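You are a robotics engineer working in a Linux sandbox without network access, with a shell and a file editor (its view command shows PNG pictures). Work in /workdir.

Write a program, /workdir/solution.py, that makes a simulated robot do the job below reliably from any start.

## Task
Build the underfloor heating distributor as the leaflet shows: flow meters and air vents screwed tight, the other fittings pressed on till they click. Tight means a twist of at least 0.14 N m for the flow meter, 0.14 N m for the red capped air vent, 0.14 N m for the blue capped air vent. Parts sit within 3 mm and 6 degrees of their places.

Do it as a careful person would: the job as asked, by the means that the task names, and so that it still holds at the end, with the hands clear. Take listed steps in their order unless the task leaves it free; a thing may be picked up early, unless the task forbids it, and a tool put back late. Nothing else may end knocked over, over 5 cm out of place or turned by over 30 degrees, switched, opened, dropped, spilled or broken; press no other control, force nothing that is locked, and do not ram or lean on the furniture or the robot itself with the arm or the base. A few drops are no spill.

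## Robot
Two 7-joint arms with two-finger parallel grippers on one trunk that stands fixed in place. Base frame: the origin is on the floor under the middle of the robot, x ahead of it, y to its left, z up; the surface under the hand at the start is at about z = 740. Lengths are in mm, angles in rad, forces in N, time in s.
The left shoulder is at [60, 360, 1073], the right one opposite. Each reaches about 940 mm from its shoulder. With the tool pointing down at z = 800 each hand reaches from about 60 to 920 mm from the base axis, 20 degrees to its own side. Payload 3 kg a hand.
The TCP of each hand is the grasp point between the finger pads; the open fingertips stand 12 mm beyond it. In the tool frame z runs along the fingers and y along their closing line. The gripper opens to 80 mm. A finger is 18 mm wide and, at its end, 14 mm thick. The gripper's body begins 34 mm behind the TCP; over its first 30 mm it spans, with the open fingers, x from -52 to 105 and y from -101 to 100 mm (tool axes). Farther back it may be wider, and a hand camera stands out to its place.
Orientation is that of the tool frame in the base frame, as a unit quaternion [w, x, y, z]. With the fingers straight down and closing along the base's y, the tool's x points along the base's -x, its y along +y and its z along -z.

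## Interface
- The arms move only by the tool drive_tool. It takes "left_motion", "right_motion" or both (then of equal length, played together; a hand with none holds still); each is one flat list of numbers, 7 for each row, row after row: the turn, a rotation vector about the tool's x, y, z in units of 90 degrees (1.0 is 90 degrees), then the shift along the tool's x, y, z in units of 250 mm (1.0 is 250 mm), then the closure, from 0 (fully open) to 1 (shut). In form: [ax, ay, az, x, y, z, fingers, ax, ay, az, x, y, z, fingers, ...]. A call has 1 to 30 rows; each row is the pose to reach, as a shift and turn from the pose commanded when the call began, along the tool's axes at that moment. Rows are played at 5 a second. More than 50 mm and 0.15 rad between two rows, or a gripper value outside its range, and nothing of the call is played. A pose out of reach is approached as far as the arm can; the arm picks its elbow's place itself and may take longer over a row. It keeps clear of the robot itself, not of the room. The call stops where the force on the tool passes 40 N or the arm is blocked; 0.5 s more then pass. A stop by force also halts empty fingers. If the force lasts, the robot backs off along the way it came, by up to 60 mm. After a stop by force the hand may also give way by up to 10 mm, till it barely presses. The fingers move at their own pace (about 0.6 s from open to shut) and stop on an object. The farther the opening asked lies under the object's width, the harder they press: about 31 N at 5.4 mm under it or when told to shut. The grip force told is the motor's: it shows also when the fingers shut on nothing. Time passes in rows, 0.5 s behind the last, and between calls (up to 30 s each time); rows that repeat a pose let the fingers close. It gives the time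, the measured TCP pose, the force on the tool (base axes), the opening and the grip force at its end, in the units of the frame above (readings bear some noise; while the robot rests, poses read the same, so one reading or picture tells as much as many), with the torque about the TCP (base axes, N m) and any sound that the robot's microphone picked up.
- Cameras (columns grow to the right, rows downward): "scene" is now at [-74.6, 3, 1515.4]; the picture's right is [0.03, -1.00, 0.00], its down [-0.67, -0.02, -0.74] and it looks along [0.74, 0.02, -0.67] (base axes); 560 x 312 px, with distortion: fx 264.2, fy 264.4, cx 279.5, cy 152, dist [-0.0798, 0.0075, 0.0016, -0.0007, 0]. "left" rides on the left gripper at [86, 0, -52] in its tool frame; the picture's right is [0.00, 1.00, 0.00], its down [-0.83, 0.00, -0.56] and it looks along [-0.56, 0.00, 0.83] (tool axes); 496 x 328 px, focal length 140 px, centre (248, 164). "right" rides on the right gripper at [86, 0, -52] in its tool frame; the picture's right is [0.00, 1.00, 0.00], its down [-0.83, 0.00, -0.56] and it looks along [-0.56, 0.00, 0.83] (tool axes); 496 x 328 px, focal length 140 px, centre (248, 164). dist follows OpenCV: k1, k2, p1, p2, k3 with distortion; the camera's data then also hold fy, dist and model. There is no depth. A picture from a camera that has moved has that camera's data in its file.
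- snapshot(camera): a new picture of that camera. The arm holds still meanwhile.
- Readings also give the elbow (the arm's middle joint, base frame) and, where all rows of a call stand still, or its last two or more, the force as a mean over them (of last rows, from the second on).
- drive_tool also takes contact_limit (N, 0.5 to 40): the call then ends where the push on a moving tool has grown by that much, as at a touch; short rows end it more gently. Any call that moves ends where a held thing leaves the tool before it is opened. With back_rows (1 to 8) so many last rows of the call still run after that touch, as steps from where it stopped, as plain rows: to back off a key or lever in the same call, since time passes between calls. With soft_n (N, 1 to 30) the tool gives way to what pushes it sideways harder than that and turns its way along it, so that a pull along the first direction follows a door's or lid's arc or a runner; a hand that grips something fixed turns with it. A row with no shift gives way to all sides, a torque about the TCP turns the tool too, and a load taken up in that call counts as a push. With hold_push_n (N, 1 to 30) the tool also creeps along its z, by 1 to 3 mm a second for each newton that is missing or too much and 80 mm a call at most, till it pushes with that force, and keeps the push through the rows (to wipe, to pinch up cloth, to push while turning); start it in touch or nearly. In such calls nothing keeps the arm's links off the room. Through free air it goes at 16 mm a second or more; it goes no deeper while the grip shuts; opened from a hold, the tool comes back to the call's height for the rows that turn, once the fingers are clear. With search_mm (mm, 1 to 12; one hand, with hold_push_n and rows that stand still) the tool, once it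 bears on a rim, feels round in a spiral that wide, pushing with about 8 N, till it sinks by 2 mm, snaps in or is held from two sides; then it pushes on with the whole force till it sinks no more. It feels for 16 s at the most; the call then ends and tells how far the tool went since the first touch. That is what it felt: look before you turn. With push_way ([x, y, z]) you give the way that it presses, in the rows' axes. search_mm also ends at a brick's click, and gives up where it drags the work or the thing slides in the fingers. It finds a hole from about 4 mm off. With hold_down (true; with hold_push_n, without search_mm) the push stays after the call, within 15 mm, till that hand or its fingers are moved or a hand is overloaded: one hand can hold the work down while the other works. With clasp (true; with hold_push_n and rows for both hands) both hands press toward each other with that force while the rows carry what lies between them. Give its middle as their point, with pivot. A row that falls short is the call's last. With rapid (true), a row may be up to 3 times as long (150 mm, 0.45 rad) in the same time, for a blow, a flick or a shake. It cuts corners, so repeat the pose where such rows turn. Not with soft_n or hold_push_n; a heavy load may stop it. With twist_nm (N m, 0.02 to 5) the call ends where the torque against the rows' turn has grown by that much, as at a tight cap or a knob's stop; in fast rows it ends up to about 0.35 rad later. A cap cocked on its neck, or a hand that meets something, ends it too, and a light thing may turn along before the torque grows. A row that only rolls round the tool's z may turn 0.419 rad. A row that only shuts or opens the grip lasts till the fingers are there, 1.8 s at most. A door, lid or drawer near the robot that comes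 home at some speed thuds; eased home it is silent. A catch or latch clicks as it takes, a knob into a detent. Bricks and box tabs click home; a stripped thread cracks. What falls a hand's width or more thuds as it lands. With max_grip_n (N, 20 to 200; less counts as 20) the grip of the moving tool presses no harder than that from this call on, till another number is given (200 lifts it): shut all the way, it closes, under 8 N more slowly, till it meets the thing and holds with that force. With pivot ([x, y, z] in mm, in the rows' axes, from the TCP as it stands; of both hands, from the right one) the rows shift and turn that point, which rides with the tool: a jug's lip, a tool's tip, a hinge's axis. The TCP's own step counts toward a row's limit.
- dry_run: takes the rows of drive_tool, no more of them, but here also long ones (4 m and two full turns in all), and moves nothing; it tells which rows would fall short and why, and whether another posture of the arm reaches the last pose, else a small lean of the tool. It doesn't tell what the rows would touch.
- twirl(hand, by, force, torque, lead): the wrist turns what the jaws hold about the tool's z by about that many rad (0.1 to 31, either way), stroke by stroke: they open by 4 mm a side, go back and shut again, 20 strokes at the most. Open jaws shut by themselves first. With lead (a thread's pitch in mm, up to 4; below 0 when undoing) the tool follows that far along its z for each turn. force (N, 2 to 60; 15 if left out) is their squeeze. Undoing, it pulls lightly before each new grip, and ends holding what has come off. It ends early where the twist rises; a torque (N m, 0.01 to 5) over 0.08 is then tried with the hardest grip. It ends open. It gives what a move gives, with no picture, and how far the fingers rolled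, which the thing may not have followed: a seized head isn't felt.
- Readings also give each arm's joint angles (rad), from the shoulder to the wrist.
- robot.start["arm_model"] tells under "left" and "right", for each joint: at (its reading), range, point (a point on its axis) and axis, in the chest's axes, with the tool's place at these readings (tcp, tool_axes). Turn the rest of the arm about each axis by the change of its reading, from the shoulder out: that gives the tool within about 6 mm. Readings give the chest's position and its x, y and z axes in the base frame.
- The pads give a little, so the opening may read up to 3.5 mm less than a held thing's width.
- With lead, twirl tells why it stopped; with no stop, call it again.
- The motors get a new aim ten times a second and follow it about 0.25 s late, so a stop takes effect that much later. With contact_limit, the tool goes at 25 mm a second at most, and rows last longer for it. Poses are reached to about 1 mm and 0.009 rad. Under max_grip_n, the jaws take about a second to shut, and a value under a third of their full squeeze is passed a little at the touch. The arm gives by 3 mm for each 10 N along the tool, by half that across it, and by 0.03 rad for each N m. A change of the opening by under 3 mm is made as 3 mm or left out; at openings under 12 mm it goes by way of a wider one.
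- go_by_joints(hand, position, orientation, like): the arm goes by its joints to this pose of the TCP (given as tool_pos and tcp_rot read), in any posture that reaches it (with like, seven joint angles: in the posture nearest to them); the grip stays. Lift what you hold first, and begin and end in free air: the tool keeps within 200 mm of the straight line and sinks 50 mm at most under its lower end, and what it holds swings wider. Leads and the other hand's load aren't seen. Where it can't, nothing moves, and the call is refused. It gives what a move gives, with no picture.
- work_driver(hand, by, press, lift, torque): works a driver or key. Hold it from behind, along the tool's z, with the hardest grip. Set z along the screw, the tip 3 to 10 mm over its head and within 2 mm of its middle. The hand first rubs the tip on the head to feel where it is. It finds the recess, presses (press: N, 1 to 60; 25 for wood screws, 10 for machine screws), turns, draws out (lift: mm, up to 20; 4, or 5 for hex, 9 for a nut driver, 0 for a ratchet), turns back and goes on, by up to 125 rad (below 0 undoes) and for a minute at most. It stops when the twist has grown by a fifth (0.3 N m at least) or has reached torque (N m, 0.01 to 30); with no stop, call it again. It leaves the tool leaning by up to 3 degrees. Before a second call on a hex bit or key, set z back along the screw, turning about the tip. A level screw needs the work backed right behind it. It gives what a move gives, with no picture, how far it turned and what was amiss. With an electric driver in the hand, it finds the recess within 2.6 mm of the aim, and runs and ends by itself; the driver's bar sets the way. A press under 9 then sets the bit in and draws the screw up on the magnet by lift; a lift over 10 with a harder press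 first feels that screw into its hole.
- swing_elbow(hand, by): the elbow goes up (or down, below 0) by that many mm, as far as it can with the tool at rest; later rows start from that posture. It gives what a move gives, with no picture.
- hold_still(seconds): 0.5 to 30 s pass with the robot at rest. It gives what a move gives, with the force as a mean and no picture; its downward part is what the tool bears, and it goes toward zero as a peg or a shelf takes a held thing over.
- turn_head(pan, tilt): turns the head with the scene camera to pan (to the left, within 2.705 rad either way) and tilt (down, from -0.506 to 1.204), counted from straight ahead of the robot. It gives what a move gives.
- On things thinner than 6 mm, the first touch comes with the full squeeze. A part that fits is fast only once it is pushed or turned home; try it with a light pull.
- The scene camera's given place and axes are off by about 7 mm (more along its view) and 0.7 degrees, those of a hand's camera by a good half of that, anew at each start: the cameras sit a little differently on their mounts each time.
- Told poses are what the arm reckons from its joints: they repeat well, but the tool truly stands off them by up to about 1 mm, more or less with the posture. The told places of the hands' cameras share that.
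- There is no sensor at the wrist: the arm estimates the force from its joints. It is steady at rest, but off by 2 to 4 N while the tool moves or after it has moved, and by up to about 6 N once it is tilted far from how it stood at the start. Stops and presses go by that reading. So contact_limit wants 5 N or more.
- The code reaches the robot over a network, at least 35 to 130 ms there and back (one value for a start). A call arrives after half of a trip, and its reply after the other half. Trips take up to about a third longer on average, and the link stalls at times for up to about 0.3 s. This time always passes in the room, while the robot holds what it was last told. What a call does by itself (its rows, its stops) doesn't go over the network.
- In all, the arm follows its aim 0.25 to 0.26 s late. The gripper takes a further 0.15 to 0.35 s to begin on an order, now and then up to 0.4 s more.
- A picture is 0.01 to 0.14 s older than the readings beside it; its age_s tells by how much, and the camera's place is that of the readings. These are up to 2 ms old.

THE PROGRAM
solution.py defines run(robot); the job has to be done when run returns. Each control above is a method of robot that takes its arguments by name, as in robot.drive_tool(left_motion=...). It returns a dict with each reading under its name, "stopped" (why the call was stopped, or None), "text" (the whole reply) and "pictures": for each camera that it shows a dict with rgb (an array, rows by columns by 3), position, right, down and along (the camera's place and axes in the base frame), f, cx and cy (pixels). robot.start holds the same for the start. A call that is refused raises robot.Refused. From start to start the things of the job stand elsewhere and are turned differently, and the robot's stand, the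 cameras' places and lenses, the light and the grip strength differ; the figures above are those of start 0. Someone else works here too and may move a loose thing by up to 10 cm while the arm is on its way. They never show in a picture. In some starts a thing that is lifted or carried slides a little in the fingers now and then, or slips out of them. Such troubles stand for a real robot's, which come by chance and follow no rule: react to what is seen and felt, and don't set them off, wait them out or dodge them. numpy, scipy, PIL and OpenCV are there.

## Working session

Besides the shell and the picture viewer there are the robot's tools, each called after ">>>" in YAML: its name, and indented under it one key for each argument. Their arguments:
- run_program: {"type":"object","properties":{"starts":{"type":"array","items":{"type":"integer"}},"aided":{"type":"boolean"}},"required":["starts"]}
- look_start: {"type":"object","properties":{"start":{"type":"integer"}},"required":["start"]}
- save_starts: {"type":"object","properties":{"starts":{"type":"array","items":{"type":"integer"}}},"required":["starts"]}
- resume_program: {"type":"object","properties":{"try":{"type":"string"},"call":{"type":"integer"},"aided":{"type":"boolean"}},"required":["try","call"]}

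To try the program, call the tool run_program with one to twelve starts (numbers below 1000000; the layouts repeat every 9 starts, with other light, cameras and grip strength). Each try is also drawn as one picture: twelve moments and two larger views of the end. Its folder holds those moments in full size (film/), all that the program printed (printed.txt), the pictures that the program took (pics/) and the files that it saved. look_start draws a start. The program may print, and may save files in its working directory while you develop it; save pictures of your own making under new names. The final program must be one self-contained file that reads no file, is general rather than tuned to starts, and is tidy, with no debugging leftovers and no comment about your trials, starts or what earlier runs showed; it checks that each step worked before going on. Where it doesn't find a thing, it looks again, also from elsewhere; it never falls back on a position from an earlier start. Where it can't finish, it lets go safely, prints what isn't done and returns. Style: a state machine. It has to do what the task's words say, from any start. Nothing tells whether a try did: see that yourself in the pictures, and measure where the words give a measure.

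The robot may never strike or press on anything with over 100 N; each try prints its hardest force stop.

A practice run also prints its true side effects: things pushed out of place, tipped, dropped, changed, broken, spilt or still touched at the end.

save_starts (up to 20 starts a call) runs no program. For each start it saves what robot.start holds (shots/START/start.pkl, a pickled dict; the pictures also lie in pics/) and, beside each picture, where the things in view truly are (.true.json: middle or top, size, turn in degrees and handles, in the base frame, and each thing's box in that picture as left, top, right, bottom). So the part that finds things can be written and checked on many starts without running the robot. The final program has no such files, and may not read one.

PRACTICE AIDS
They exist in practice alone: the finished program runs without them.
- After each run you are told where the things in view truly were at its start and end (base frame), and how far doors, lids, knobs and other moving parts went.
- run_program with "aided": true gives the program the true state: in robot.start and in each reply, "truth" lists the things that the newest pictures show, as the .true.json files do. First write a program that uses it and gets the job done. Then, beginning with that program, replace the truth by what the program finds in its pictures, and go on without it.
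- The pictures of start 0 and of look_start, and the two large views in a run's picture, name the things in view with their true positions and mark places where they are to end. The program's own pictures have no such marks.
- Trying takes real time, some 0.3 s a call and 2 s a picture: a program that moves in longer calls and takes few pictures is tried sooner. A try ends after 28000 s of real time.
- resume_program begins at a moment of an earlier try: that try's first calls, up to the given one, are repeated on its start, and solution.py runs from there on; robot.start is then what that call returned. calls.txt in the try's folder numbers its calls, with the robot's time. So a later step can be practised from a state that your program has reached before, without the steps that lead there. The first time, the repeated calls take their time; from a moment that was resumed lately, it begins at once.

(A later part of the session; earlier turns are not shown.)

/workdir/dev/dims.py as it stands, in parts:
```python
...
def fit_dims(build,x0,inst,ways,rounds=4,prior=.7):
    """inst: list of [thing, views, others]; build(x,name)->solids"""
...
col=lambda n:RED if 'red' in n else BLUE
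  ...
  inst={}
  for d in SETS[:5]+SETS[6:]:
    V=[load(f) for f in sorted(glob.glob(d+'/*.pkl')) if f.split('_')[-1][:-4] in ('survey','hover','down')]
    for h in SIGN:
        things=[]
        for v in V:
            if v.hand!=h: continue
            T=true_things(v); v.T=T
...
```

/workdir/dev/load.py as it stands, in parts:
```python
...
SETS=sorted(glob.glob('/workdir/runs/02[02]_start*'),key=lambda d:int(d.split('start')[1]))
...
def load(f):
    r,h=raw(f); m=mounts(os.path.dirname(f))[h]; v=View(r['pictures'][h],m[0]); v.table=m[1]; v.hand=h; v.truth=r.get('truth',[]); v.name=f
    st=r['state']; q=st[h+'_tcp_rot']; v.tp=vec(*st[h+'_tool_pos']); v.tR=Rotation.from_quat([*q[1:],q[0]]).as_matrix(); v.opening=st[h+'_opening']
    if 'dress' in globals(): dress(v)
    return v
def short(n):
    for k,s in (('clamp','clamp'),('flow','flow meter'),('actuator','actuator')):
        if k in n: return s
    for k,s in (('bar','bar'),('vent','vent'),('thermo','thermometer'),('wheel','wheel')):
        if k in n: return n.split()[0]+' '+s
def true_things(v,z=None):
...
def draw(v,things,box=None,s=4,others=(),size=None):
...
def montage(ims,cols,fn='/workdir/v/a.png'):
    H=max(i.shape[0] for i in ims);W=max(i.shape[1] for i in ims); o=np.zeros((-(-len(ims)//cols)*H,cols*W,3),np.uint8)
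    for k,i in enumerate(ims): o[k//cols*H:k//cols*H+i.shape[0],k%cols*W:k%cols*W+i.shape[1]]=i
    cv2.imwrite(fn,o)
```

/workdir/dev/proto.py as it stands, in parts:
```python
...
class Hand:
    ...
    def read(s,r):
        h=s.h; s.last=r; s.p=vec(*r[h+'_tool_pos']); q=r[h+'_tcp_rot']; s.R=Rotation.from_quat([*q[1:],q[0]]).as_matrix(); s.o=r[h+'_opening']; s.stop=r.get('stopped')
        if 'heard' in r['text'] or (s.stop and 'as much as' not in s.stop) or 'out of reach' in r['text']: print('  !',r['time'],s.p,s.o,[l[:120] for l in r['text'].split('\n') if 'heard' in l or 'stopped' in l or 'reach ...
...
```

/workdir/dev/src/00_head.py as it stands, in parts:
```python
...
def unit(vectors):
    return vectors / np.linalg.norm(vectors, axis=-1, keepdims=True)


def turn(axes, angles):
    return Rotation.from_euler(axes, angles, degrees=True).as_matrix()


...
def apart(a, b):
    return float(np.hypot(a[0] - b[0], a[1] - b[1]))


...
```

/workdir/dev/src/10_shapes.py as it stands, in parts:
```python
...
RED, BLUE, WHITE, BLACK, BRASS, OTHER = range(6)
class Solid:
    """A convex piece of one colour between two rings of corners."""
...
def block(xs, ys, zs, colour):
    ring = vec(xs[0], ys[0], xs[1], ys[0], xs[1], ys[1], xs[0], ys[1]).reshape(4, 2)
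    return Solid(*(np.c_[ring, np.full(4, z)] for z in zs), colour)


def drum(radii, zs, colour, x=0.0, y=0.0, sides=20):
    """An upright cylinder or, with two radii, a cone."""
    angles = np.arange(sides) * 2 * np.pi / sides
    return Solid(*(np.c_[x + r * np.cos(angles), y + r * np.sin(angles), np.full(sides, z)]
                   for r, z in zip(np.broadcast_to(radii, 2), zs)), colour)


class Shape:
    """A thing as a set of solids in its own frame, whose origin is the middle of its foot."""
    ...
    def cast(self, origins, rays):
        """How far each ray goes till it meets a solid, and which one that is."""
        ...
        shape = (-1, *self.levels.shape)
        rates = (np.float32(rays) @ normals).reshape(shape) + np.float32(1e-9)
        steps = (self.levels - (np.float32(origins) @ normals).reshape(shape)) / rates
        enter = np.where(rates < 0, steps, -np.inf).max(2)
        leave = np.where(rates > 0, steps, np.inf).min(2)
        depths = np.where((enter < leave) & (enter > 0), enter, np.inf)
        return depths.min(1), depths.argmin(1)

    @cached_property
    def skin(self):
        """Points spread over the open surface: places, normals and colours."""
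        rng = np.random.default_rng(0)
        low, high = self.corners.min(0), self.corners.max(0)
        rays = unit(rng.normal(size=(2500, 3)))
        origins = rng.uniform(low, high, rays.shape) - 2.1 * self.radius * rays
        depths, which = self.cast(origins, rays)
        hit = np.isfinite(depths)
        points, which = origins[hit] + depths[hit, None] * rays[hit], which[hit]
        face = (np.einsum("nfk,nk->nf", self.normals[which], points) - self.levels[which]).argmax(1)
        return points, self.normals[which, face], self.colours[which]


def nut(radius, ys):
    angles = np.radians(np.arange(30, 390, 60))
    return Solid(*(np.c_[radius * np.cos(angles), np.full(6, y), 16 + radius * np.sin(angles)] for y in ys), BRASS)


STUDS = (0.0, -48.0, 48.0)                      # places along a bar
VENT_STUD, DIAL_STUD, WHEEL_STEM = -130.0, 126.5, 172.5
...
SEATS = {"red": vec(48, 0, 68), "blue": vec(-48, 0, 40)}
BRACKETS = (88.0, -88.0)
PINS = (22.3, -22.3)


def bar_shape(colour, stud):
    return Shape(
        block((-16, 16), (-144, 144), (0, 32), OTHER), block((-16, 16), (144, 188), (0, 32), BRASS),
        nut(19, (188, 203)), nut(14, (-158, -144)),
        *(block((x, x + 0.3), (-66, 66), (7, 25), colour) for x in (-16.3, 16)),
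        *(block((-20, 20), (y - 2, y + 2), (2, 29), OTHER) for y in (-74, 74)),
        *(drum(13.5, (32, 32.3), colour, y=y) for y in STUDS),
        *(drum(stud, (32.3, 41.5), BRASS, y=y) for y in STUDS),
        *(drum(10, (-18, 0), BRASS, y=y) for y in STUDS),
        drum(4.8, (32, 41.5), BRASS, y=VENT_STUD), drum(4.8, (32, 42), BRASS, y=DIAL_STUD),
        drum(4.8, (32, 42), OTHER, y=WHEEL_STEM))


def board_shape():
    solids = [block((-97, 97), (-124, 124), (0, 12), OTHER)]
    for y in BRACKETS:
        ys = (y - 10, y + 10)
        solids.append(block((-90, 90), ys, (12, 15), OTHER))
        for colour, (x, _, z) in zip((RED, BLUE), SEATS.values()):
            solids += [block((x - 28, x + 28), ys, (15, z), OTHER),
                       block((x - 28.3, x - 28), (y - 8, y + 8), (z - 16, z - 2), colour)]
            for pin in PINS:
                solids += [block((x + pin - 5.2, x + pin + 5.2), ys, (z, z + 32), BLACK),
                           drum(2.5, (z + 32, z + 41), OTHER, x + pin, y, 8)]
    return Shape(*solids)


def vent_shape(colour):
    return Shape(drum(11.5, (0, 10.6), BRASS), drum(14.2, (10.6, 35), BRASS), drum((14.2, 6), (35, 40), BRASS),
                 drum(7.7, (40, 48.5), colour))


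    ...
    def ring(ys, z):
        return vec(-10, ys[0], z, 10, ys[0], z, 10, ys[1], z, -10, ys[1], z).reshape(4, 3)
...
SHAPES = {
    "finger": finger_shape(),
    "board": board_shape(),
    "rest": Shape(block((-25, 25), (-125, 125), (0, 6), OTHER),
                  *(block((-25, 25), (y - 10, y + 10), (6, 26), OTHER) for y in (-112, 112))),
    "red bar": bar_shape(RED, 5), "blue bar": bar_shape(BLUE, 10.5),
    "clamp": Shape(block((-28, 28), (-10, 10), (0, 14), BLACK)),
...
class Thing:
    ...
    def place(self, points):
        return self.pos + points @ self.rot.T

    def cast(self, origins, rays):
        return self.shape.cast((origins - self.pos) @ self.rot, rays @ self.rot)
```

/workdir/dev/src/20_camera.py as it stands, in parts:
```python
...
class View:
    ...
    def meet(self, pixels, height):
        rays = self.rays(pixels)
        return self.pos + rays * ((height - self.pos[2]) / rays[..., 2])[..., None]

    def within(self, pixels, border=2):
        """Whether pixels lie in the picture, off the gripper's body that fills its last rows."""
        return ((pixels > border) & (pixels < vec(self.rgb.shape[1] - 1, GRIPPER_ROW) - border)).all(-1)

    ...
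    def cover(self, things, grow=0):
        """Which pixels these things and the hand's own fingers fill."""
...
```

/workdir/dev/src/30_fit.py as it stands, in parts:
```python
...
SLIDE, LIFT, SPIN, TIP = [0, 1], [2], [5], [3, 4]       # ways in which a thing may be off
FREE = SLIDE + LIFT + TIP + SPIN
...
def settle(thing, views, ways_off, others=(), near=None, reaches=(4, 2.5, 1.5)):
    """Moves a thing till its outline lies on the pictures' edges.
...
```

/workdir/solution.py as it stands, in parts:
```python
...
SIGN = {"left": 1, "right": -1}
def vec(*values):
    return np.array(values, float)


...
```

View /workdir/v/a.png

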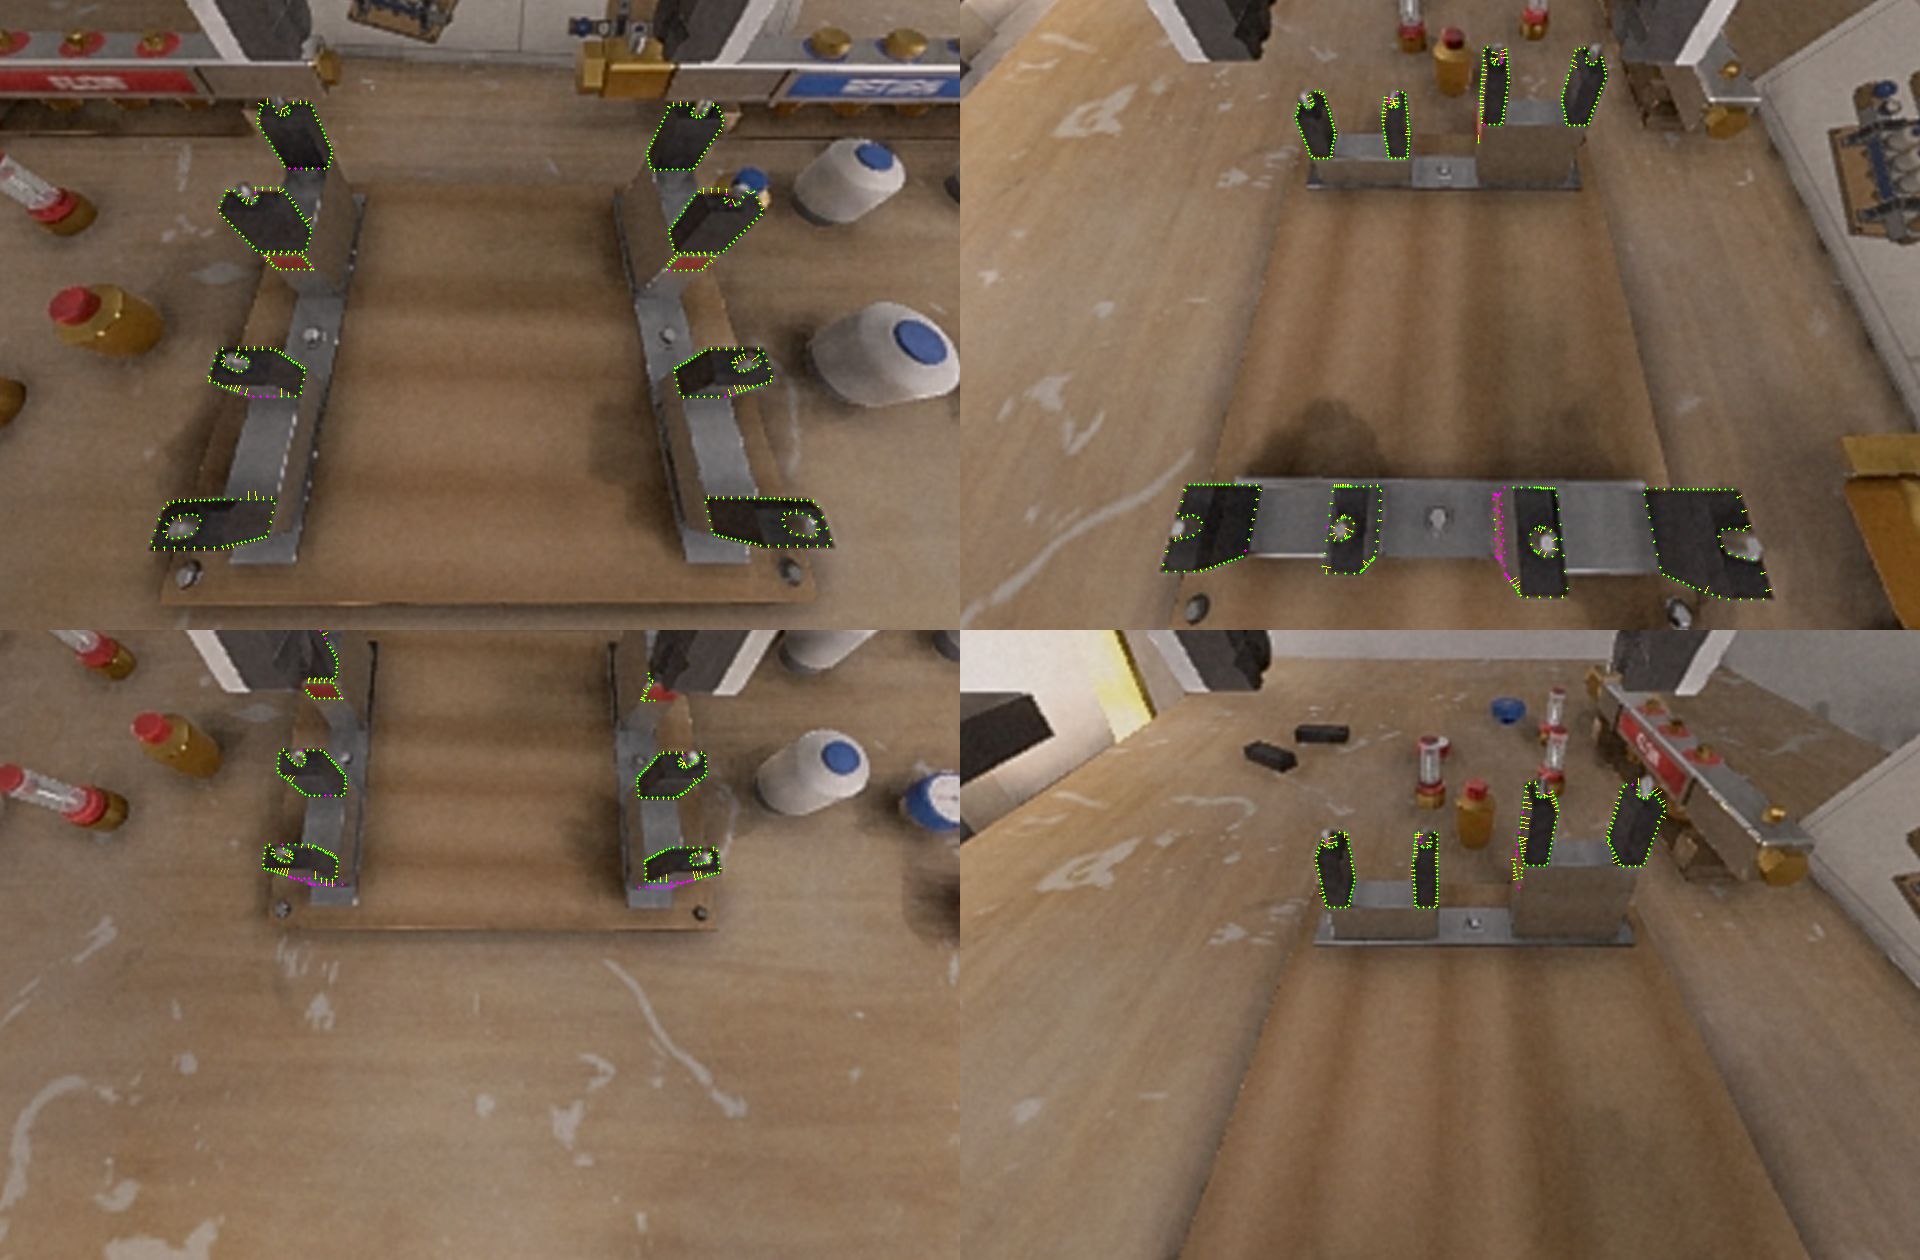

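```bash
cd /workdir/dev && cat > t9.py <<'EOF'
__name__='x'; exec(open('dims.py').read())
def board(x,n):
    solids=[block((-97,97),(-124,124),(0,12),OTHER)]
    for y in (x[0],-x[0]):
        ys=(y-x[1],y+x[1])
        for colour,(sx,z) in zip((RED,BLUE),((x[2],x[3]),(-x[2],x[4]))):
            solids+=[block((sx-28,sx+28),ys,(15,z),OTHER),block((sx-28.3,sx-28),(y-x[9],y+x[9]),(z-x[10],z-x[11]),colour)]
            for s in (1,-1):
                r=lambda a,b,zz:vec(sx+s*a,ys[0],zz,sx+s*b,ys[0],zz,sx+s*b,ys[1],zz,sx+s*a,ys[1],zz).reshape(4,3)
                solids+=[Solid(r(x[5],x[6],z),r(x[8],x[6],z+x[7]),BLACK),drum(x[13],(z+x[7],z+x[7]+9),OTHER,sx+s*x[12],y,8)]
    return solids
def bar(x,n):
    c=col(n); stud,sh=(x[0],x[2]) if c==RED else (x[1],x[3]); S=(0,x[4],-x[4])
    return [block((-16,16),(-144,x[5]),(0,32),OTHER),block((-x[7],x[7]),(x[5],x[6]),(0,x[8]),BRASS),nut(x[9],(x[6],x[10])),nut(x[11],(-x[12],-144)),
      *(block((a,a+.3),(-x[13],x[13]),(x[14],x[15]),c) for a in (-16.3,16)),*(block((-20,20),(y-2,y+2),(2,29),OTHER) for y in (-74,74)),
      *(drum(x[16],(32,32.3),c,y=y) for y in S),*(drum(stud,(32.3,sh),BRASS,y=y) for y in S),*(drum(x[17],(-18,0),BRASS,y=y) for y in S),
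      drum(x[18],(32,x[19]),BRASS,y=x[20]),drum(x[21],(32,x[22]),BRASS,y=x[23]),drum(x[24],(32,x[25]),OTHER,y=x[26])]
L=lambda n:load('/workdir/runs/%s.pkl'%n)
inst=[[Thing('board',vec(758,-24.6,740),np.eye(3)),[L('005_start0/'+n)],[]] for n in 'r08 r09 r10 r11 r12 r13 r14 r15 l33 l34 l35 l36'.split()]
fit_dims(board,[88,10,48,68,40,17.1,27.5,32,17.5,8,16,2,22.3,2.5],inst,SLIDE+SPIN+LIFT)
inst=[]
for n in 'l42 l43 l44 l45 l41'.split(): inst.append([Thing('red bar',vec(930,235.4,766),np.eye(3)),[L('005_start0/'+n)],[]])
for n in 'r22 r23 r24 r25 r20 r21 r12 r13 r15'.split(): inst.append([Thing('blue bar',vec(930,-289.6,766),np.eye(3)),[L('005_start0/'+n)],[]])
for f in sorted(glob.glob('/workdir/runs/01[35689]_start0/*.pkl')):
    try: v=load(f)
    except Exception as e: print(f,e); break
    for t in true_things(v):
        if 'bar' in t.name and np.linalg.norm(t.pos-v.pos)<230 and t.pos[0]<850: inst.append([t,[v],[u for u in true_things(v) if 'bar' not in u.name]])
x=fit_dims(bar,[5,10.5,41.5,41.5,48,144,188,16,32,19,203,14,158,66,7,25,13.5,10,4.8,41.5,-130,4.8,42,126.5,4.8,42,172.5],inst,SLIDE+SPIN+LIFT)
montage([draw(i[1][0],[i[0]],box=(60,10,440,270),s=2.5,others=i[2]) for i in inst[14::len(inst[14:])//4][:4]],2)
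EOF
time python t9.py
```

```text
board 12 [88.3, 9.9, 48.1, 68.0, 39.9, 16.5, 27.9, 32.2, 17.5, 8.0, 15.9, 0.2, 22.5, 2.4] res 0.21 sd [0.3, 0.1, 0.2, 0.7, 0.7, 0.1, 0.1, 0.2, 0.1, 0.2, 0.4, 0.4, 0.1, 0.1]
red bar 37 [5.7, 10.5, 40.4, 41.3, 49.1, 147.3, 192.7, 14.7, 29.9, 18.4, 208.1, 13.9, 159.5, 67.6, 6.0, 24.3, 13.5, 10.0, 4.1, 40.7, -132.7, 4.7, 40.1, 129.0, 4.2, 42.0, 176.2] res 0.28 sd [0.1, 0.0, 0.1, 0.1, 0.1, 0.2, 0.4, 0.1, 0.1, 0.1, 0.3, 0.5, 0.5, 0.1, 0.1, 0.1, 0.0, 0.1, 0.1, 0.2, 0.2, 0.0, 0.1, 0.2, 0.1, 0.3, 0.2]
real	0m8.199s
user	0m15.473s
sys	0m0.320s
```

View /workdir/v/a.png

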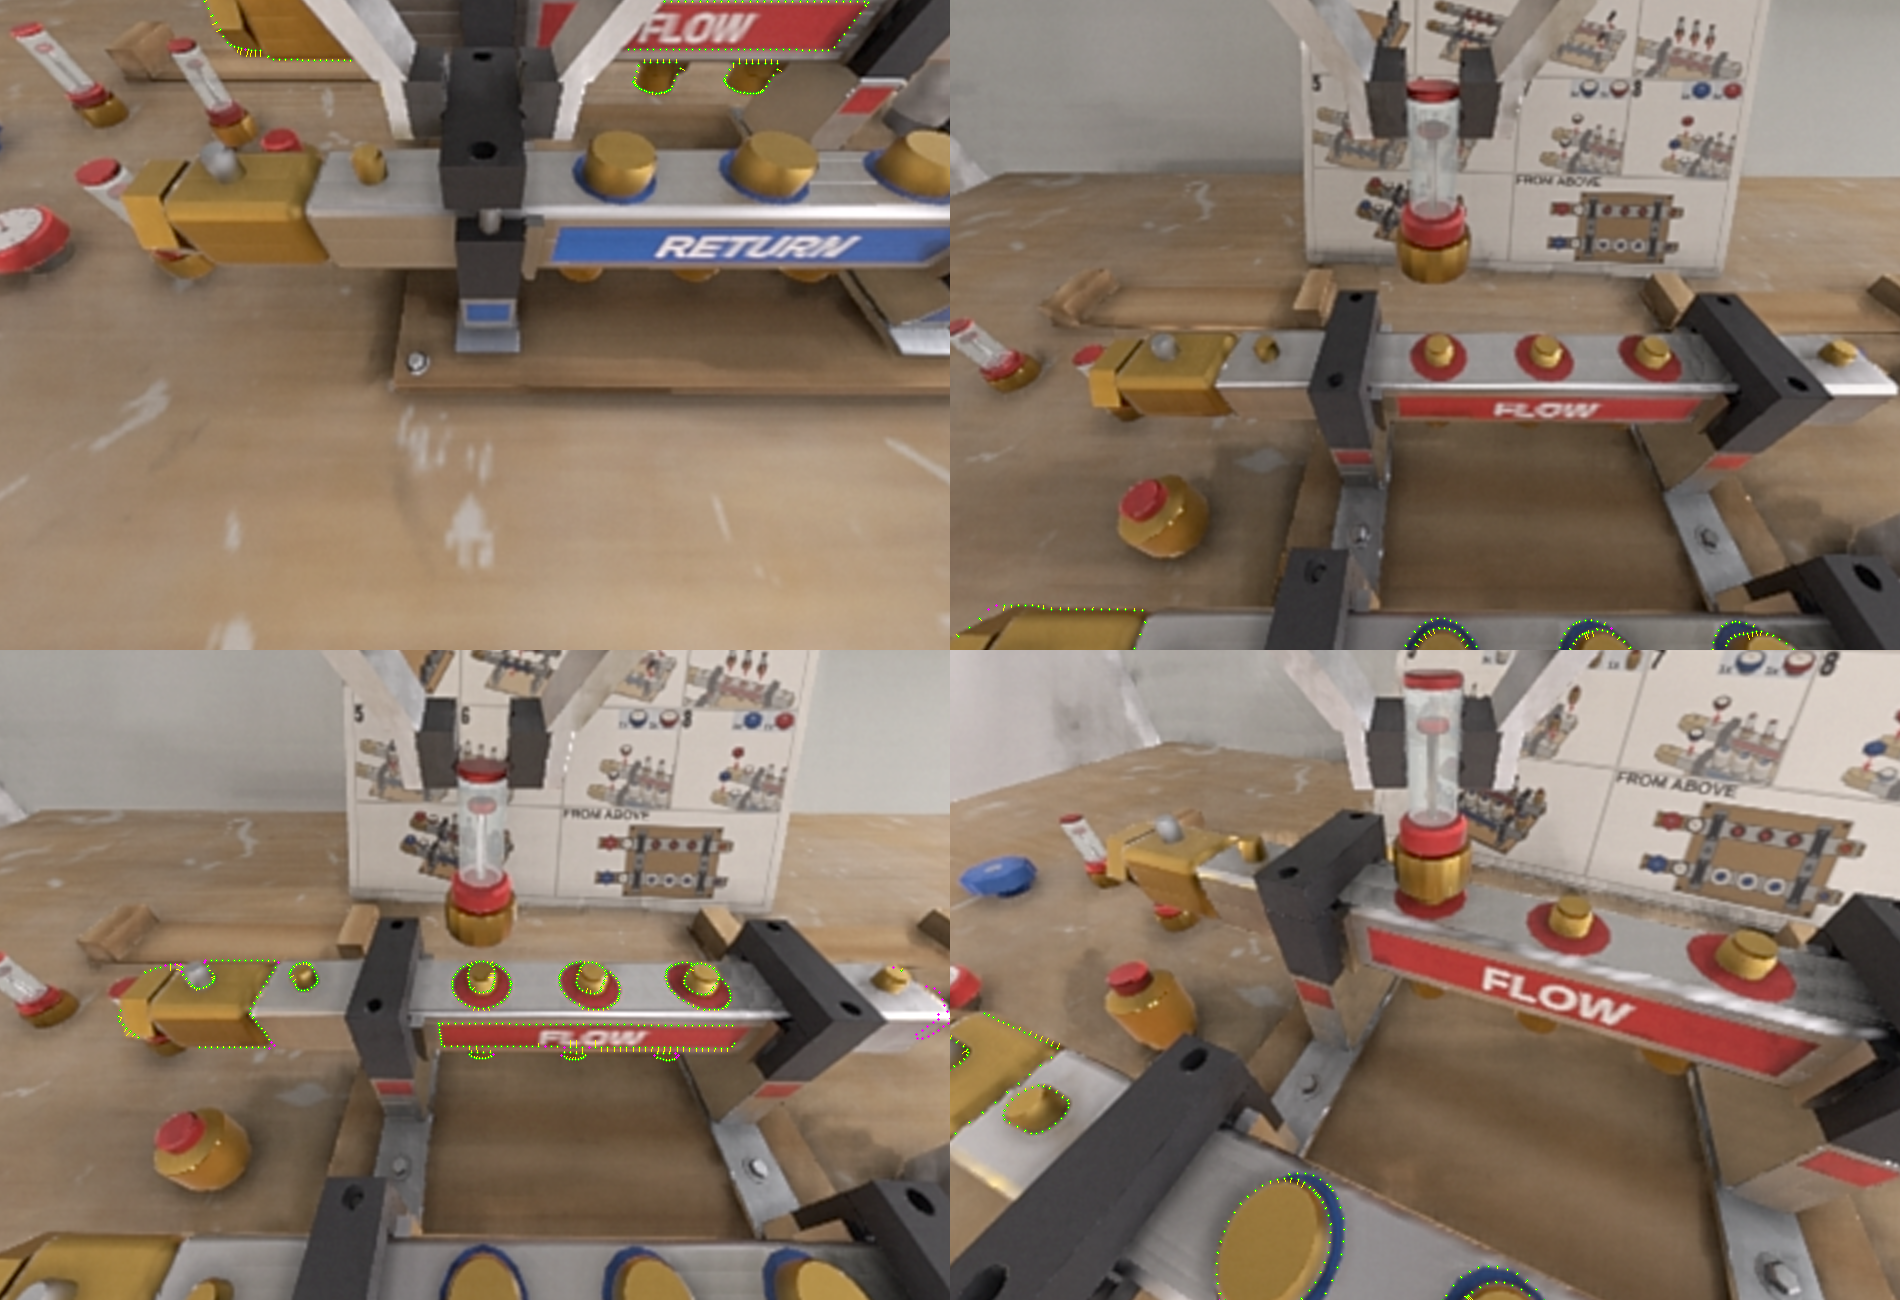

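```bash
cd /workdir/dev && python - <<'EOF'
s=open('t9.py').read()
s=s.replace("4.8,42,172.5],inst,SLIDE+SPIN+LIFT)","4.8,42,172.5],inst,SLIDE+SPIN,rounds=5)").replace("fit_dims(board","0 and fit_dims(board")
s=s.replace("inst=[]\nfor n in 'l42","inst=[]\nfor d in SETS[:5]+SETS[6:]:\n  for h in SIGN:\n    vs=[v for v in map(load,sorted(glob.glob(d+'/*_survey.pkl')+glob.glob(d+'/*_barhover.pkl'))) if v.hand==h and v.pos[0]>660]; T=true_things(vs[0]); t=[t for t in T if t.name==('red bar' if h=='left' else 'blue bar')]\n    if t: inst.append([t[0],[v for v in vs if 'survey' in v.name or h=='left'],T])\nfor n in 'l42")
s=s[:s.index('montage')]
open('t9.py','w').write(s)
EOF
python t9.py
```

```text
red bar 55 [5.8, 9.9, 39.7, 41.2, 48.0, 144.5, 189.4, 12.7, 30.4, 18.1, 203.7, 12.4, 157.2, 65.8, 6.9, 24.8, 13.1, 9.2, 3.4, 40.6, -129.6, 4.5, 38.9, 126.4, 4.3, 41.2, 172.2] res 0.38 sd [0.0, 0.0, 0.1, 0.0, 0.0, 0.1, 0.2, 0.1, 0.1, 0.1, 0.1, 0.2, 0.1, 0.0, 0.0, 0.0, 0.0, 0.0, 0.1, 0.1, 0.1, 0.0, 0.1, 0.1, 0.1, 0.2, 0.1]
```

```bash
cd /workdir/dev && python - <<'EOF'
s=open('src/10_shapes.py').read()
old=s[s.index("def nut("):s.index("STUDS = ")]
s=s.replace(old,'''def prism(ring, ys, colour):
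    """A piece along a bar, from the corners of its cross-section about the bar's axis."""
    return Solid(*(np.c_[ring[:, 0], np.full(len(ring), y), ring[:, 1] + 16] for y in ys), colour)


def hexagon(radius):
    angles = np.radians(np.arange(30, 390, 60))
    return radius * np.c_[np.cos(angles), np.sin(angles)]


''')
old=s[s.index("def bar_shape"):s.index("def vent_shape")]
s=s.replace(old,'''def bar_shape(colour, stud):
    square = vec(16, 13, 13, 16, -13, 16, -16, 13, -16, -13, -13, -16, 13, -16, 16, -13).reshape(8, 2)
    return Shape(
        prism(square, (-144, 144.4), OTHER), prism(square, (144.4, 189), BRASS),
        prism(hexagon(18.3), (189, 203.5), BRASS), prism(hexagon(12.6), (-157.3, -144), BRASS),
        *(block((x, x + 0.3), (-66, 66), (7, 25), colour) for x in (-16.3, 16)),
        *(block((-20, 20), (y - 2, y + 2), (2, 29), OTHER) for y in (-74, 74)),
        *(drum(13.2, (32, 32.3), colour, y=y) for y in STUDS),
        *(drum(stud, (32.3, 41), BRASS, y=y) for y in STUDS),
        *(drum(9.5, (-18, 0), BRASS, y=y) for y in STUDS),
        drum(4.4, (32, 41), BRASS, y=VENT_STUD), drum(4.5, (32, 41), BRASS, y=DIAL_STUD),
        drum(4.5, (32, 41.8), OTHER, y=WHEEL_STEM))


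def board_shape():
    solids = [block((-97, 97), (-124, 124), (0, 12), OTHER)]
    for y in BRACKETS:
        ys = (y - 10, y + 10)
        solids.append(block((-84, 84), ys, (12, 15), OTHER))
        for colour, (x, _, z) in zip((RED, BLUE), SEATS.values()):
            solids += [block((x - 28, x + 28), ys, (15, z), OTHER),
                       block((x - 28.3, x - 28), (y - 8, y + 8), (z - 15, z - 1), colour)]
            for pin in PINS:
                solids += [block((x + pin - 5.4, x + pin + 5.4), ys, (z, z + 32), BLACK),
                           drum(2.4, (z + 32, z + 41), OTHER, x + pin, y, 8)]
    return Shape(*solids)


''')
s=s.replace("PINS = (22.3, -22.3)","PINS = (22.4, -22.4)").replace('bar_shape(RED, 5), "blue bar": bar_shape(BLUE, 10.5)','bar_shape(RED, 5.4), "blue bar": bar_shape(BLUE, 10.3)')
old=s[s.index('    @cached_property\n    def skin'):s.index("def prism")]
s=s.replace(old,'''    @cached_property
    def skin(self):
        """Points spread over the open surface where its colour is known: places, normals and colours."""
        rng = np.random.default_rng(0)
        rays = unit(rng.normal(size=(4000, 3)))
        origins = rng.uniform(self.corners.min(0), self.corners.max(0), rays.shape) - 2.1 * self.radius * rays
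        depths, which = self.cast(origins, rays)
        colours = np.where(np.isfinite(depths), self.colours[which], OTHER)
        groups = [np.flatnonzero(colours == colour) for colour in range(OTHER)]
        shares = np.sqrt([len(group) for group in groups])
        hit = np.concatenate([group[:int(140 * share / shares.sum())] for group, share in zip(groups, shares)])
        points, which = origins[hit] + depths[hit, None] * rays[hit], which[hit]
        face = (np.einsum("nfk,nk->nf", self.normals[which], points) - self.levels[which]).argmax(1)
        return np.float32(points), self.normals[which, face], colours[hit]


''')
open('src/10_shapes.py','w').write(s)
EOF
cat >> src/30_fit.py <<'EOF'


class Search:
    """Looks in some views for things that explain colours which the known things leave unexplained."""

    def __init__(self, views, known):
        self.views, self.known, self.rng = views, [], np.random.default_rng(0)
        self.votes = [2 * view.colours - 1 for view in views]
        self.explain(known)

    def explain(self, things):
        self.known += things
        for view, votes in zip(self.views, self.votes):
            votes[:, view.cover(things, 1)] = 0

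    def likeness(self, shape, places, rots):
        """From -1 to 1: how well the views show a shape's colours in each of these poses."""
        points, normals, colours = shape.skin
        turned = np.float32(rots).transpose(0, 2, 1)
        points, normals = np.float32(places)[:, None] + points @ turned, normals @ turned
        total, weight = 0, 0.03
        for view, votes in zip(self.views, self.votes):
            sight = points - np.float32(view.pos)
            local = sight @ np.float32(view.rot)
            pixels = local[..., :2] * (view.focal / np.maximum(local[..., 2:], 5)) + np.float32(view.centre + 0.5)
            seen = view.within(pixels) & (local[..., 2] > 15)
            facing = -np.einsum("hnk,hnk->hn", normals, sight) / np.einsum("hnk,hnk->hn", sight, sight)
            weights = np.maximum(facing, 0) * seen
            columns, rows = np.int32(pixels * seen[..., None]).transpose(2, 0, 1)
            total, weight = total + (weights * votes[colours, rows, columns]).sum(1), weight + weights.sum(1)
        return total / weight

    def guesses(self, shape, rots, floors):
        """Places where the shape, so turned and lying on such floors, would cover a pixel of its colour."""
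        points, _, colours = shape.skin
        chosen, source = self.rng.integers(len(points), size=len(rots)), self.rng.integers(len(self.views), size=len(rots))
        offsets = np.einsum("hij,hj->hi", rots, points[chosen])
        heights = floors - (rots[:, 2] @ shape.corners.T).min(1) + offsets[:, 2]
        places = np.full(offsets.shape, np.nan)
        for k, (view, votes) in enumerate(zip(self.views, self.votes)):
            for colour in set(colours):
                pixels = np.argwhere(votes[colour] > 0.3)[:, ::-1]
                pixels = pixels[view.rays(pixels)[:, 2] < -0.2]
                mine = (source == k) & (colours[chosen] == colour)
                if len(pixels):
                    places[mine] = view.meet(self.rng.choice(pixels, mine.sum()), heights[mine]) - offsets[mine]
        return places

    def find(self, name, rots, floors, allowed, ways_off):
        """The best pose of a thing, grown from guesses with these turns, and its likeness."""
        shape = SHAPES[name]
        places = self.guesses(shape, rots, floors)
        kept = np.flatnonzero(allowed(places))[:1200 if len(ways_off) < 4 else 8000]
        if not len(kept):
            return None, -1.0
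        places, rots = places[kept], rots[kept]
        scores = self.likeness(shape, places, rots)
        spread = np.zeros(6)
        spread[ways_off] = np.r_[np.ones(3), np.full(3, 80 / shape.radius)][ways_off]
        for size in (5, 3, 1.5) if len(ways_off) < 4 else (6, 5, 4, 3, 2, 1.5, 1):
            best = np.argsort(-scores)[:20 if len(ways_off) < 4 else 40]
            steps = self.rng.normal(size=(len(best), 20, 6)) * size * spread
            steps[:, 0] = 0
            steps, parents = steps.reshape(-1, 6), np.repeat(best, 20)
            middles = places[parents] + rots[parents] @ shape.middle + steps[:, :3]
            rots = Rotation.from_rotvec(steps[:, 3:], degrees=True).as_matrix() @ rots[parents]
            places = middles - rots @ shape.middle
            scores = self.likeness(shape, places, rots)
            if size > 2:            # each line of descent keeps its best, so that none is crowded out early
                winners = scores.reshape(-1, 20).argmax(1) + 20 * np.arange(len(best))
                places, rots, scores = places[winners], rots[winners], scores[winners]
        best = scores.argmax()
        return Thing(name, places[best], rots[best]), float(scores[best])

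    def upright(self, name, floor, allowed, yaws=(0, 360)):
        rots = turn("z", self.rng.uniform(*yaws, size=(8000, 1)))
        return self.find(name, rots, floor, allowed, SLIDE + SPIN)

    def fallen(self, name, floors, allowed):
        rots = Rotation.from_quat(self.rng.normal(size=(30000, 4))).as_matrix()
        return self.find(name, rots, self.rng.choice(floors, len(rots)), allowed, FREE)
EOF
cat > t10.py <<'EOF'
exec(open('load.py').read())
NAMES=['board','red bar','blue bar']+['actuator']*3+['red wheel','blue wheel','red thermometer','blue thermometer','red vent','blue vent']+['flow meter']*3+['clamp']*4
for d in SETS:
    V=[load(f) for f in sorted(glob.glob(d+'/*_survey.pkl'))]; TT=[t for v in V for t in true_things(v)]; V=[V[i] for i in (0,1,2,3,4,10,11,12,13,14)]; z=np.mean([v.table for v in V]); t0=time.time()
    S=Search(V,[]); out=[]
    for n in NAMES:
        area=lambda P:(P[:,0]>400)&(P[:,0]<990)&(abs(P[:,1])<650)
        t,sc=S.upright(n,z+8*('bar' in n),area,(-20,20) if n in NAMES[:3] else (0,360))
        near=[v for v in V if np.linalg.norm(v.pos-t.pos)<380]
        u,q,c=settle(t,near,SLIDE+(SPIN if n in NAMES[:3]+['clamp'] else []),S.known); S.explain([u])
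        e=min([apart(w.pos,u.pos) for w in TT if w.name==n]+[99]); out.append('%s %.2f %.2f %.1f'%(n.split()[-1][:3],sc,q,e) if n!='board' else 'board %.2f %.2f %s %.1f'%(sc,q,u.pos[:2].round(1),u.yaw))
    print(d[-7:],round(time.time()-t0),'|'.join(out))
EOF
python t10.py
```

```text
_start1 5 board 0.48 0.77 [757.5 -24.6] 0.0|bar 0.27 0.77 0.2|bar 0.12 0.68 1.4|act 0.76 0.93 0.6|act 0.72 0.94 0.6|act 0.70 0.93 1.0|whe 0.64 0.89 0.7|whe 0.68 0.95 99.0|the 0.72 0.77 0.8|the 0.60 0.74 0.7|ven 0.61 0.90 0.6|ven 0.42 0.78 0.3|met 0.58 0.78 1.1|met 0.59 0.77 1.9|met 0.52 0.80 1.1|cla 0.80 0.92 2.1|cla 0.79 0.81 0.8|cla 0.76 0.86 0.9|cla 0.66 0.83 0.6
_start2 5 board 0.42 0.00 [405.  144.8] -3.5|bar 0.21 0.74 2.5|bar 0.08 0.58 1.0|act 0.66 0.95 0.4|act 0.58 0.95 0.3|act 0.60 0.00 99.0|whe 0.87 0.90 99.0|whe 0.78 0.92 99.0|the 0.70 0.77 1.3|the 0.52 0.69 0.6|ven 0.60 0.86 1.7|ven 0.41 0.75 0.9|met 0.54 0.78 2.2|met 0.55 0.80 2.6|met 0.24 0.81 2.3|cla 0.73 0.84 1.4|cla 0.69 0.91 2.2|cla 0.72 0.85 1.5|cla 0.66 0.91 0.9
_start3 5 board 0.48 0.74 [757.6  74.5] 0.1|bar 0.21 0.79 1.6|bar 0.02 0.75 2.0|act 0.74 0.97 1.3|act 0.68 0.99 1.1|act 0.65 0.00 99.0|whe 0.86 0.97 99.0|whe 0.70 0.96 99.0|the 0.69 0.76 0.9|the 0.63 0.83 0.9|ven 0.38 0.83 0.5|ven 0.44 0.86 1.2|met 0.49 0.81 0.8|met 0.49 0.73 1.0|met 0.43 0.75 0.9|cla 0.72 0.87 0.3|cla 0.67 0.90 0.7|cla 0.64 0.97 1.0|cla 0.56 0.93 0.6
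_start4 5 board 0.27 0.00 [393.9  70.7] -8.8|bar 0.38 0.81 0.2|bar 0.16 0.72 1.9|act 0.82 0.98 1.1|act 0.78 0.97 1.3|act 0.68 0.99 1.4|whe 0.70 0.94 99.0|whe 0.85 0.94 99.0|the 0.85 0.95 0.6|the 0.64 0.83 1.1|ven 0.60 0.89 0.7|ven 0.41 0.83 1.4|met 0.59 0.85 0.4|met 0.53 0.88 0.9|met 0.39 0.79 0.1|cla 0.85 0.98 0.5|cla 0.76 0.92 1.0|cla 0.75 0.92 0.9|cla 0.67 0.91 0.9
_start5 5 board 0.41 0.73 [757.8 -25.2] -0.0|bar 0.26 0.69 0.8|bar 0.20 0.76 1.1|act 0.83 0.97 0.5|act 0.76 0.98 0.8|act 0.68 0.98 0.3|whe 0.75 0.94 1.3|whe 0.75 0.93 99.0|the 0.63 0.72 1.2|the 0.53 0.80 0.8|ven 0.62 0.83 0.9|ven 0.44 0.88 0.7|met 0.51 0.72 0.4|met 0.46 0.70 0.6|met 0.43 0.71 1.2|cla 0.71 0.91 0.5|cla 0.69 0.86 0.9|cla 0.68 0.91 0.3|cla 0.61 0.83 0.3
_start6 5 board 0.45 0.56 [757.9 -24.8] -0.1|bar 0.29 0.73 3.3|bar 0.19 0.73 1.3|act 0.73 0.96 0.4|act 0.69 0.98 0.5|act 0.67 0.00 99.0|whe 0.74 0.92 99.0|whe 0.66 0.96 99.0|the 0.71 0.67 2.6|the 0.61 0.77 0.8|ven 0.52 0.72 1.8|ven 0.45 0.87 0.6|met 0.52 0.71 2.4|met 0.50 0.78 3.1|met 0.47 0.78 3.1|cla 0.75 0.89 2.3|cla 0.73 0.98 0.5|cla 0.67 0.93 0.2|cla 0.67 0.76 2.0
_start7 5 board 0.49 0.77 [757.6 -25.5] -0.0|bar 0.33 0.76 0.7|bar 0.17 0.73 1.3|act 0.84 0.96 0.6|act 0.75 0.98 0.5|act 0.48 0.98 0.6|whe 0.73 0.94 99.0|whe 0.74 0.94 99.0|the 0.67 0.84 1.1|the 0.65 0.80 0.6|ven 0.60 0.85 0.8|ven 0.48 0.86 0.4|met 0.59 0.84 0.6|met 0.55 0.84 0.7|met 0.52 0.85 1.3|cla 0.83 0.93 1.2|cla 0.77 0.92 0.3|cla 0.73 0.93 0.4|cla 0.73 0.84 1.7
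_start8 5 board 0.48 0.77 [758.5 -24.6] 0.0|bar 0.34 0.80 1.3|bar 0.12 0.63 2.0|act 0.73 0.97 0.8|act 0.57 0.98 0.4|act 0.65 0.00 99.0|whe 0.82 0.93 99.0|whe 0.82 0.93 99.0|the 0.67 0.84 1.3|the 0.57 0.70 0.2|ven 0.59 0.88 0.6|ven 0.41 0.87 0.7|met 0.56 0.88 1.3|met 0.54 0.91 0.9|met 0.53 0.88 1.1|cla 0.74 0.87 0.2|cla 0.70 0.86 0.6|cla 0.69 0.90 0.3|cla 0.64 0.97 1.3
_start9 5 board 0.52 0.67 [757.8 -24.3] 0.1|bar 0.40 0.80 1.3|bar 0.21 0.68 0.7|act 0.69 0.94 1.4|act 0.56 0.95 0.4|act 0.55 0.92 0.6|whe 0.87 0.87 99.0|whe 0.82 0.93 99.0|the 0.68 0.93 0.5|the 0.35 0.74 1.1|ven 0.59 0.88 0.7|ven 0.35 0.82 1.6|met 0.51 0.88 1.3|met 0.50 0.87 1.6|met 0.42 0.89 0.6|cla 0.71 0.86 1.6|cla 0.59 0.77 0.5|cla 0.40 0.68 0.3|cla 0.03 0.06 99.0
start10 5 board 0.35 0.53 [757.4 -26.4] -0.3|bar 0.28 0.73 2.8|bar 0.08 0.59 2.1|act 0.63 0.88 1.2|act 0.59 0.88 1.1|act 0.51 0.00 99.0|whe 0.60 0.98 99.0|whe 0.71 0.94 99.0|the 0.55 0.76 1.8|the 0.38 0.66 0.3|ven 0.58 0.87 1.7|ven 0.38 0.80 1.0|met 0.47 0.73 1.0|met 0.43 0.77 1.7|met 0.41 0.70 2.0|cla 0.81 0.86 1.7|cla 0.78 0.89 1.4|cla 0.68 0.82 0.5|cla 0.59 0.61 2.3
```

```bash
cd /workdir/dev && sed -i 's/drum(9.5, (-18, 0), BRASS, y=y)/drum(9.5, (-18, 0), OTHER, y=y)/' src/10_shapes.py && cat > t11.py <<'EOF'
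exec(open('load.py').read())
ims=[]
def case(fs,n,yb):
    V=[load(f) for f in fs]; K=[]
    for v in V:
        for t in true_things(v):
            if not any(u.name==t.name and apart(u.pos,t.pos)<10 for u in K): K.append(t)
    tr=[(t['centre'],t['tilt']) for t in V[-1].truth if short(t['name'])==n and t['tilt']>3]
    K.append(Thing('board',vec(758,yb,740),np.eye(3))); t0=time.time()
    S=Search(V,K); t,sc=S.fallen(n,[740,740,752,800] if 'bar' not in n else [740,740,750,780,800],lambda P:(P[:,0]>430)&(P[:,0]<(900 if 'bar' not in n else 1060))&(abs(P[:,1])<650))
    u,q,c=settle(t,V,FREE,K,reaches=(5,4,2.5,1.5)); print(n,round(sc,2),round(q,2),c,u.place(u.shape.middle),round(u.tilt),tr,round(time.time()-t0,1))
    ims.extend(draw(v,[u],size=330,others=K) for v in V[-2:])
for d,yb in ((SETS[2],76),(SETS[8],-24.6),(SETS[7],-24)):
    for f in sorted(glob.glob(d+'/*_lost.pkl')):
        k=int(os.path.basename(f)[:3]); fs=[g for j in (0,1,2) for g in glob.glob(d+'/%03d_l*.pkl'%(k+j))]; v=load(fs[-1])
        T=[t for t in v.truth if t['tilt']>10 and short(t['name'])]
        if T: case(fs,short(min(T,key=lambda t:apart(t['centre'],v.tp))['name']),yb)
d=SETS[0]
for n in ('flow meter','actuator'):
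    fs=[f for f in sorted(glob.glob(d+'/*.pkl')) if (lambda v:any(short(t['name'])==n and t['tilt']>80 and apart(t['centre'],v.tp)<130 for t in v.truth) and v.opening>15)(load(f))]
    case(fs[:4],n,-24.6)
montage(ims,6)
EOF
python t11.py
```

```text
red bar 0.63 0.0 0 [553.55 112.96 860.36] 65 [([808.0, 130.0, 844.0], 18)] 0.6
blue bar 0.6 0.0 1 [665.87 -91.25 967.85] 79 [([806.0, -63.0, 844.0], 29)] 0.6
blue thermometer 0.6 0.0 0 [ 516.47 -303.62  746.51] 50 [([721.0, -279.0, 755.0], 60)] 0.5
red bar 0.21 0.2 20 [1060.27  476.71  940.67] 70 [([1047.0, 261.0, 760.0], 90)] 0.5
blue bar 0.32 0.04 1 [601.25 -45.88 879.08] 25 [([941.0, -256.0, 765.0], 98)] 0.6
flow meter 0.78 0.02 2 [920.59 552.66 838.44] 106 [([779.0, 262.0, 750.0], 96)] 0.6Traceback (most recent call last):
  File "/workdir/dev/t11.py", line 21, in <module>
    case(fs[:4],n,-24.6)
    ~~~~^^^^^^^^^^^^^^^^
  File "/workdir/dev/t11.py", line 8, in case
    tr=[(t['centre'],t['tilt']) for t in V[-1].truth if short(t['name'])==n and t['tilt']>3]
                                         ~^^^^
IndexError: list index out of range
```

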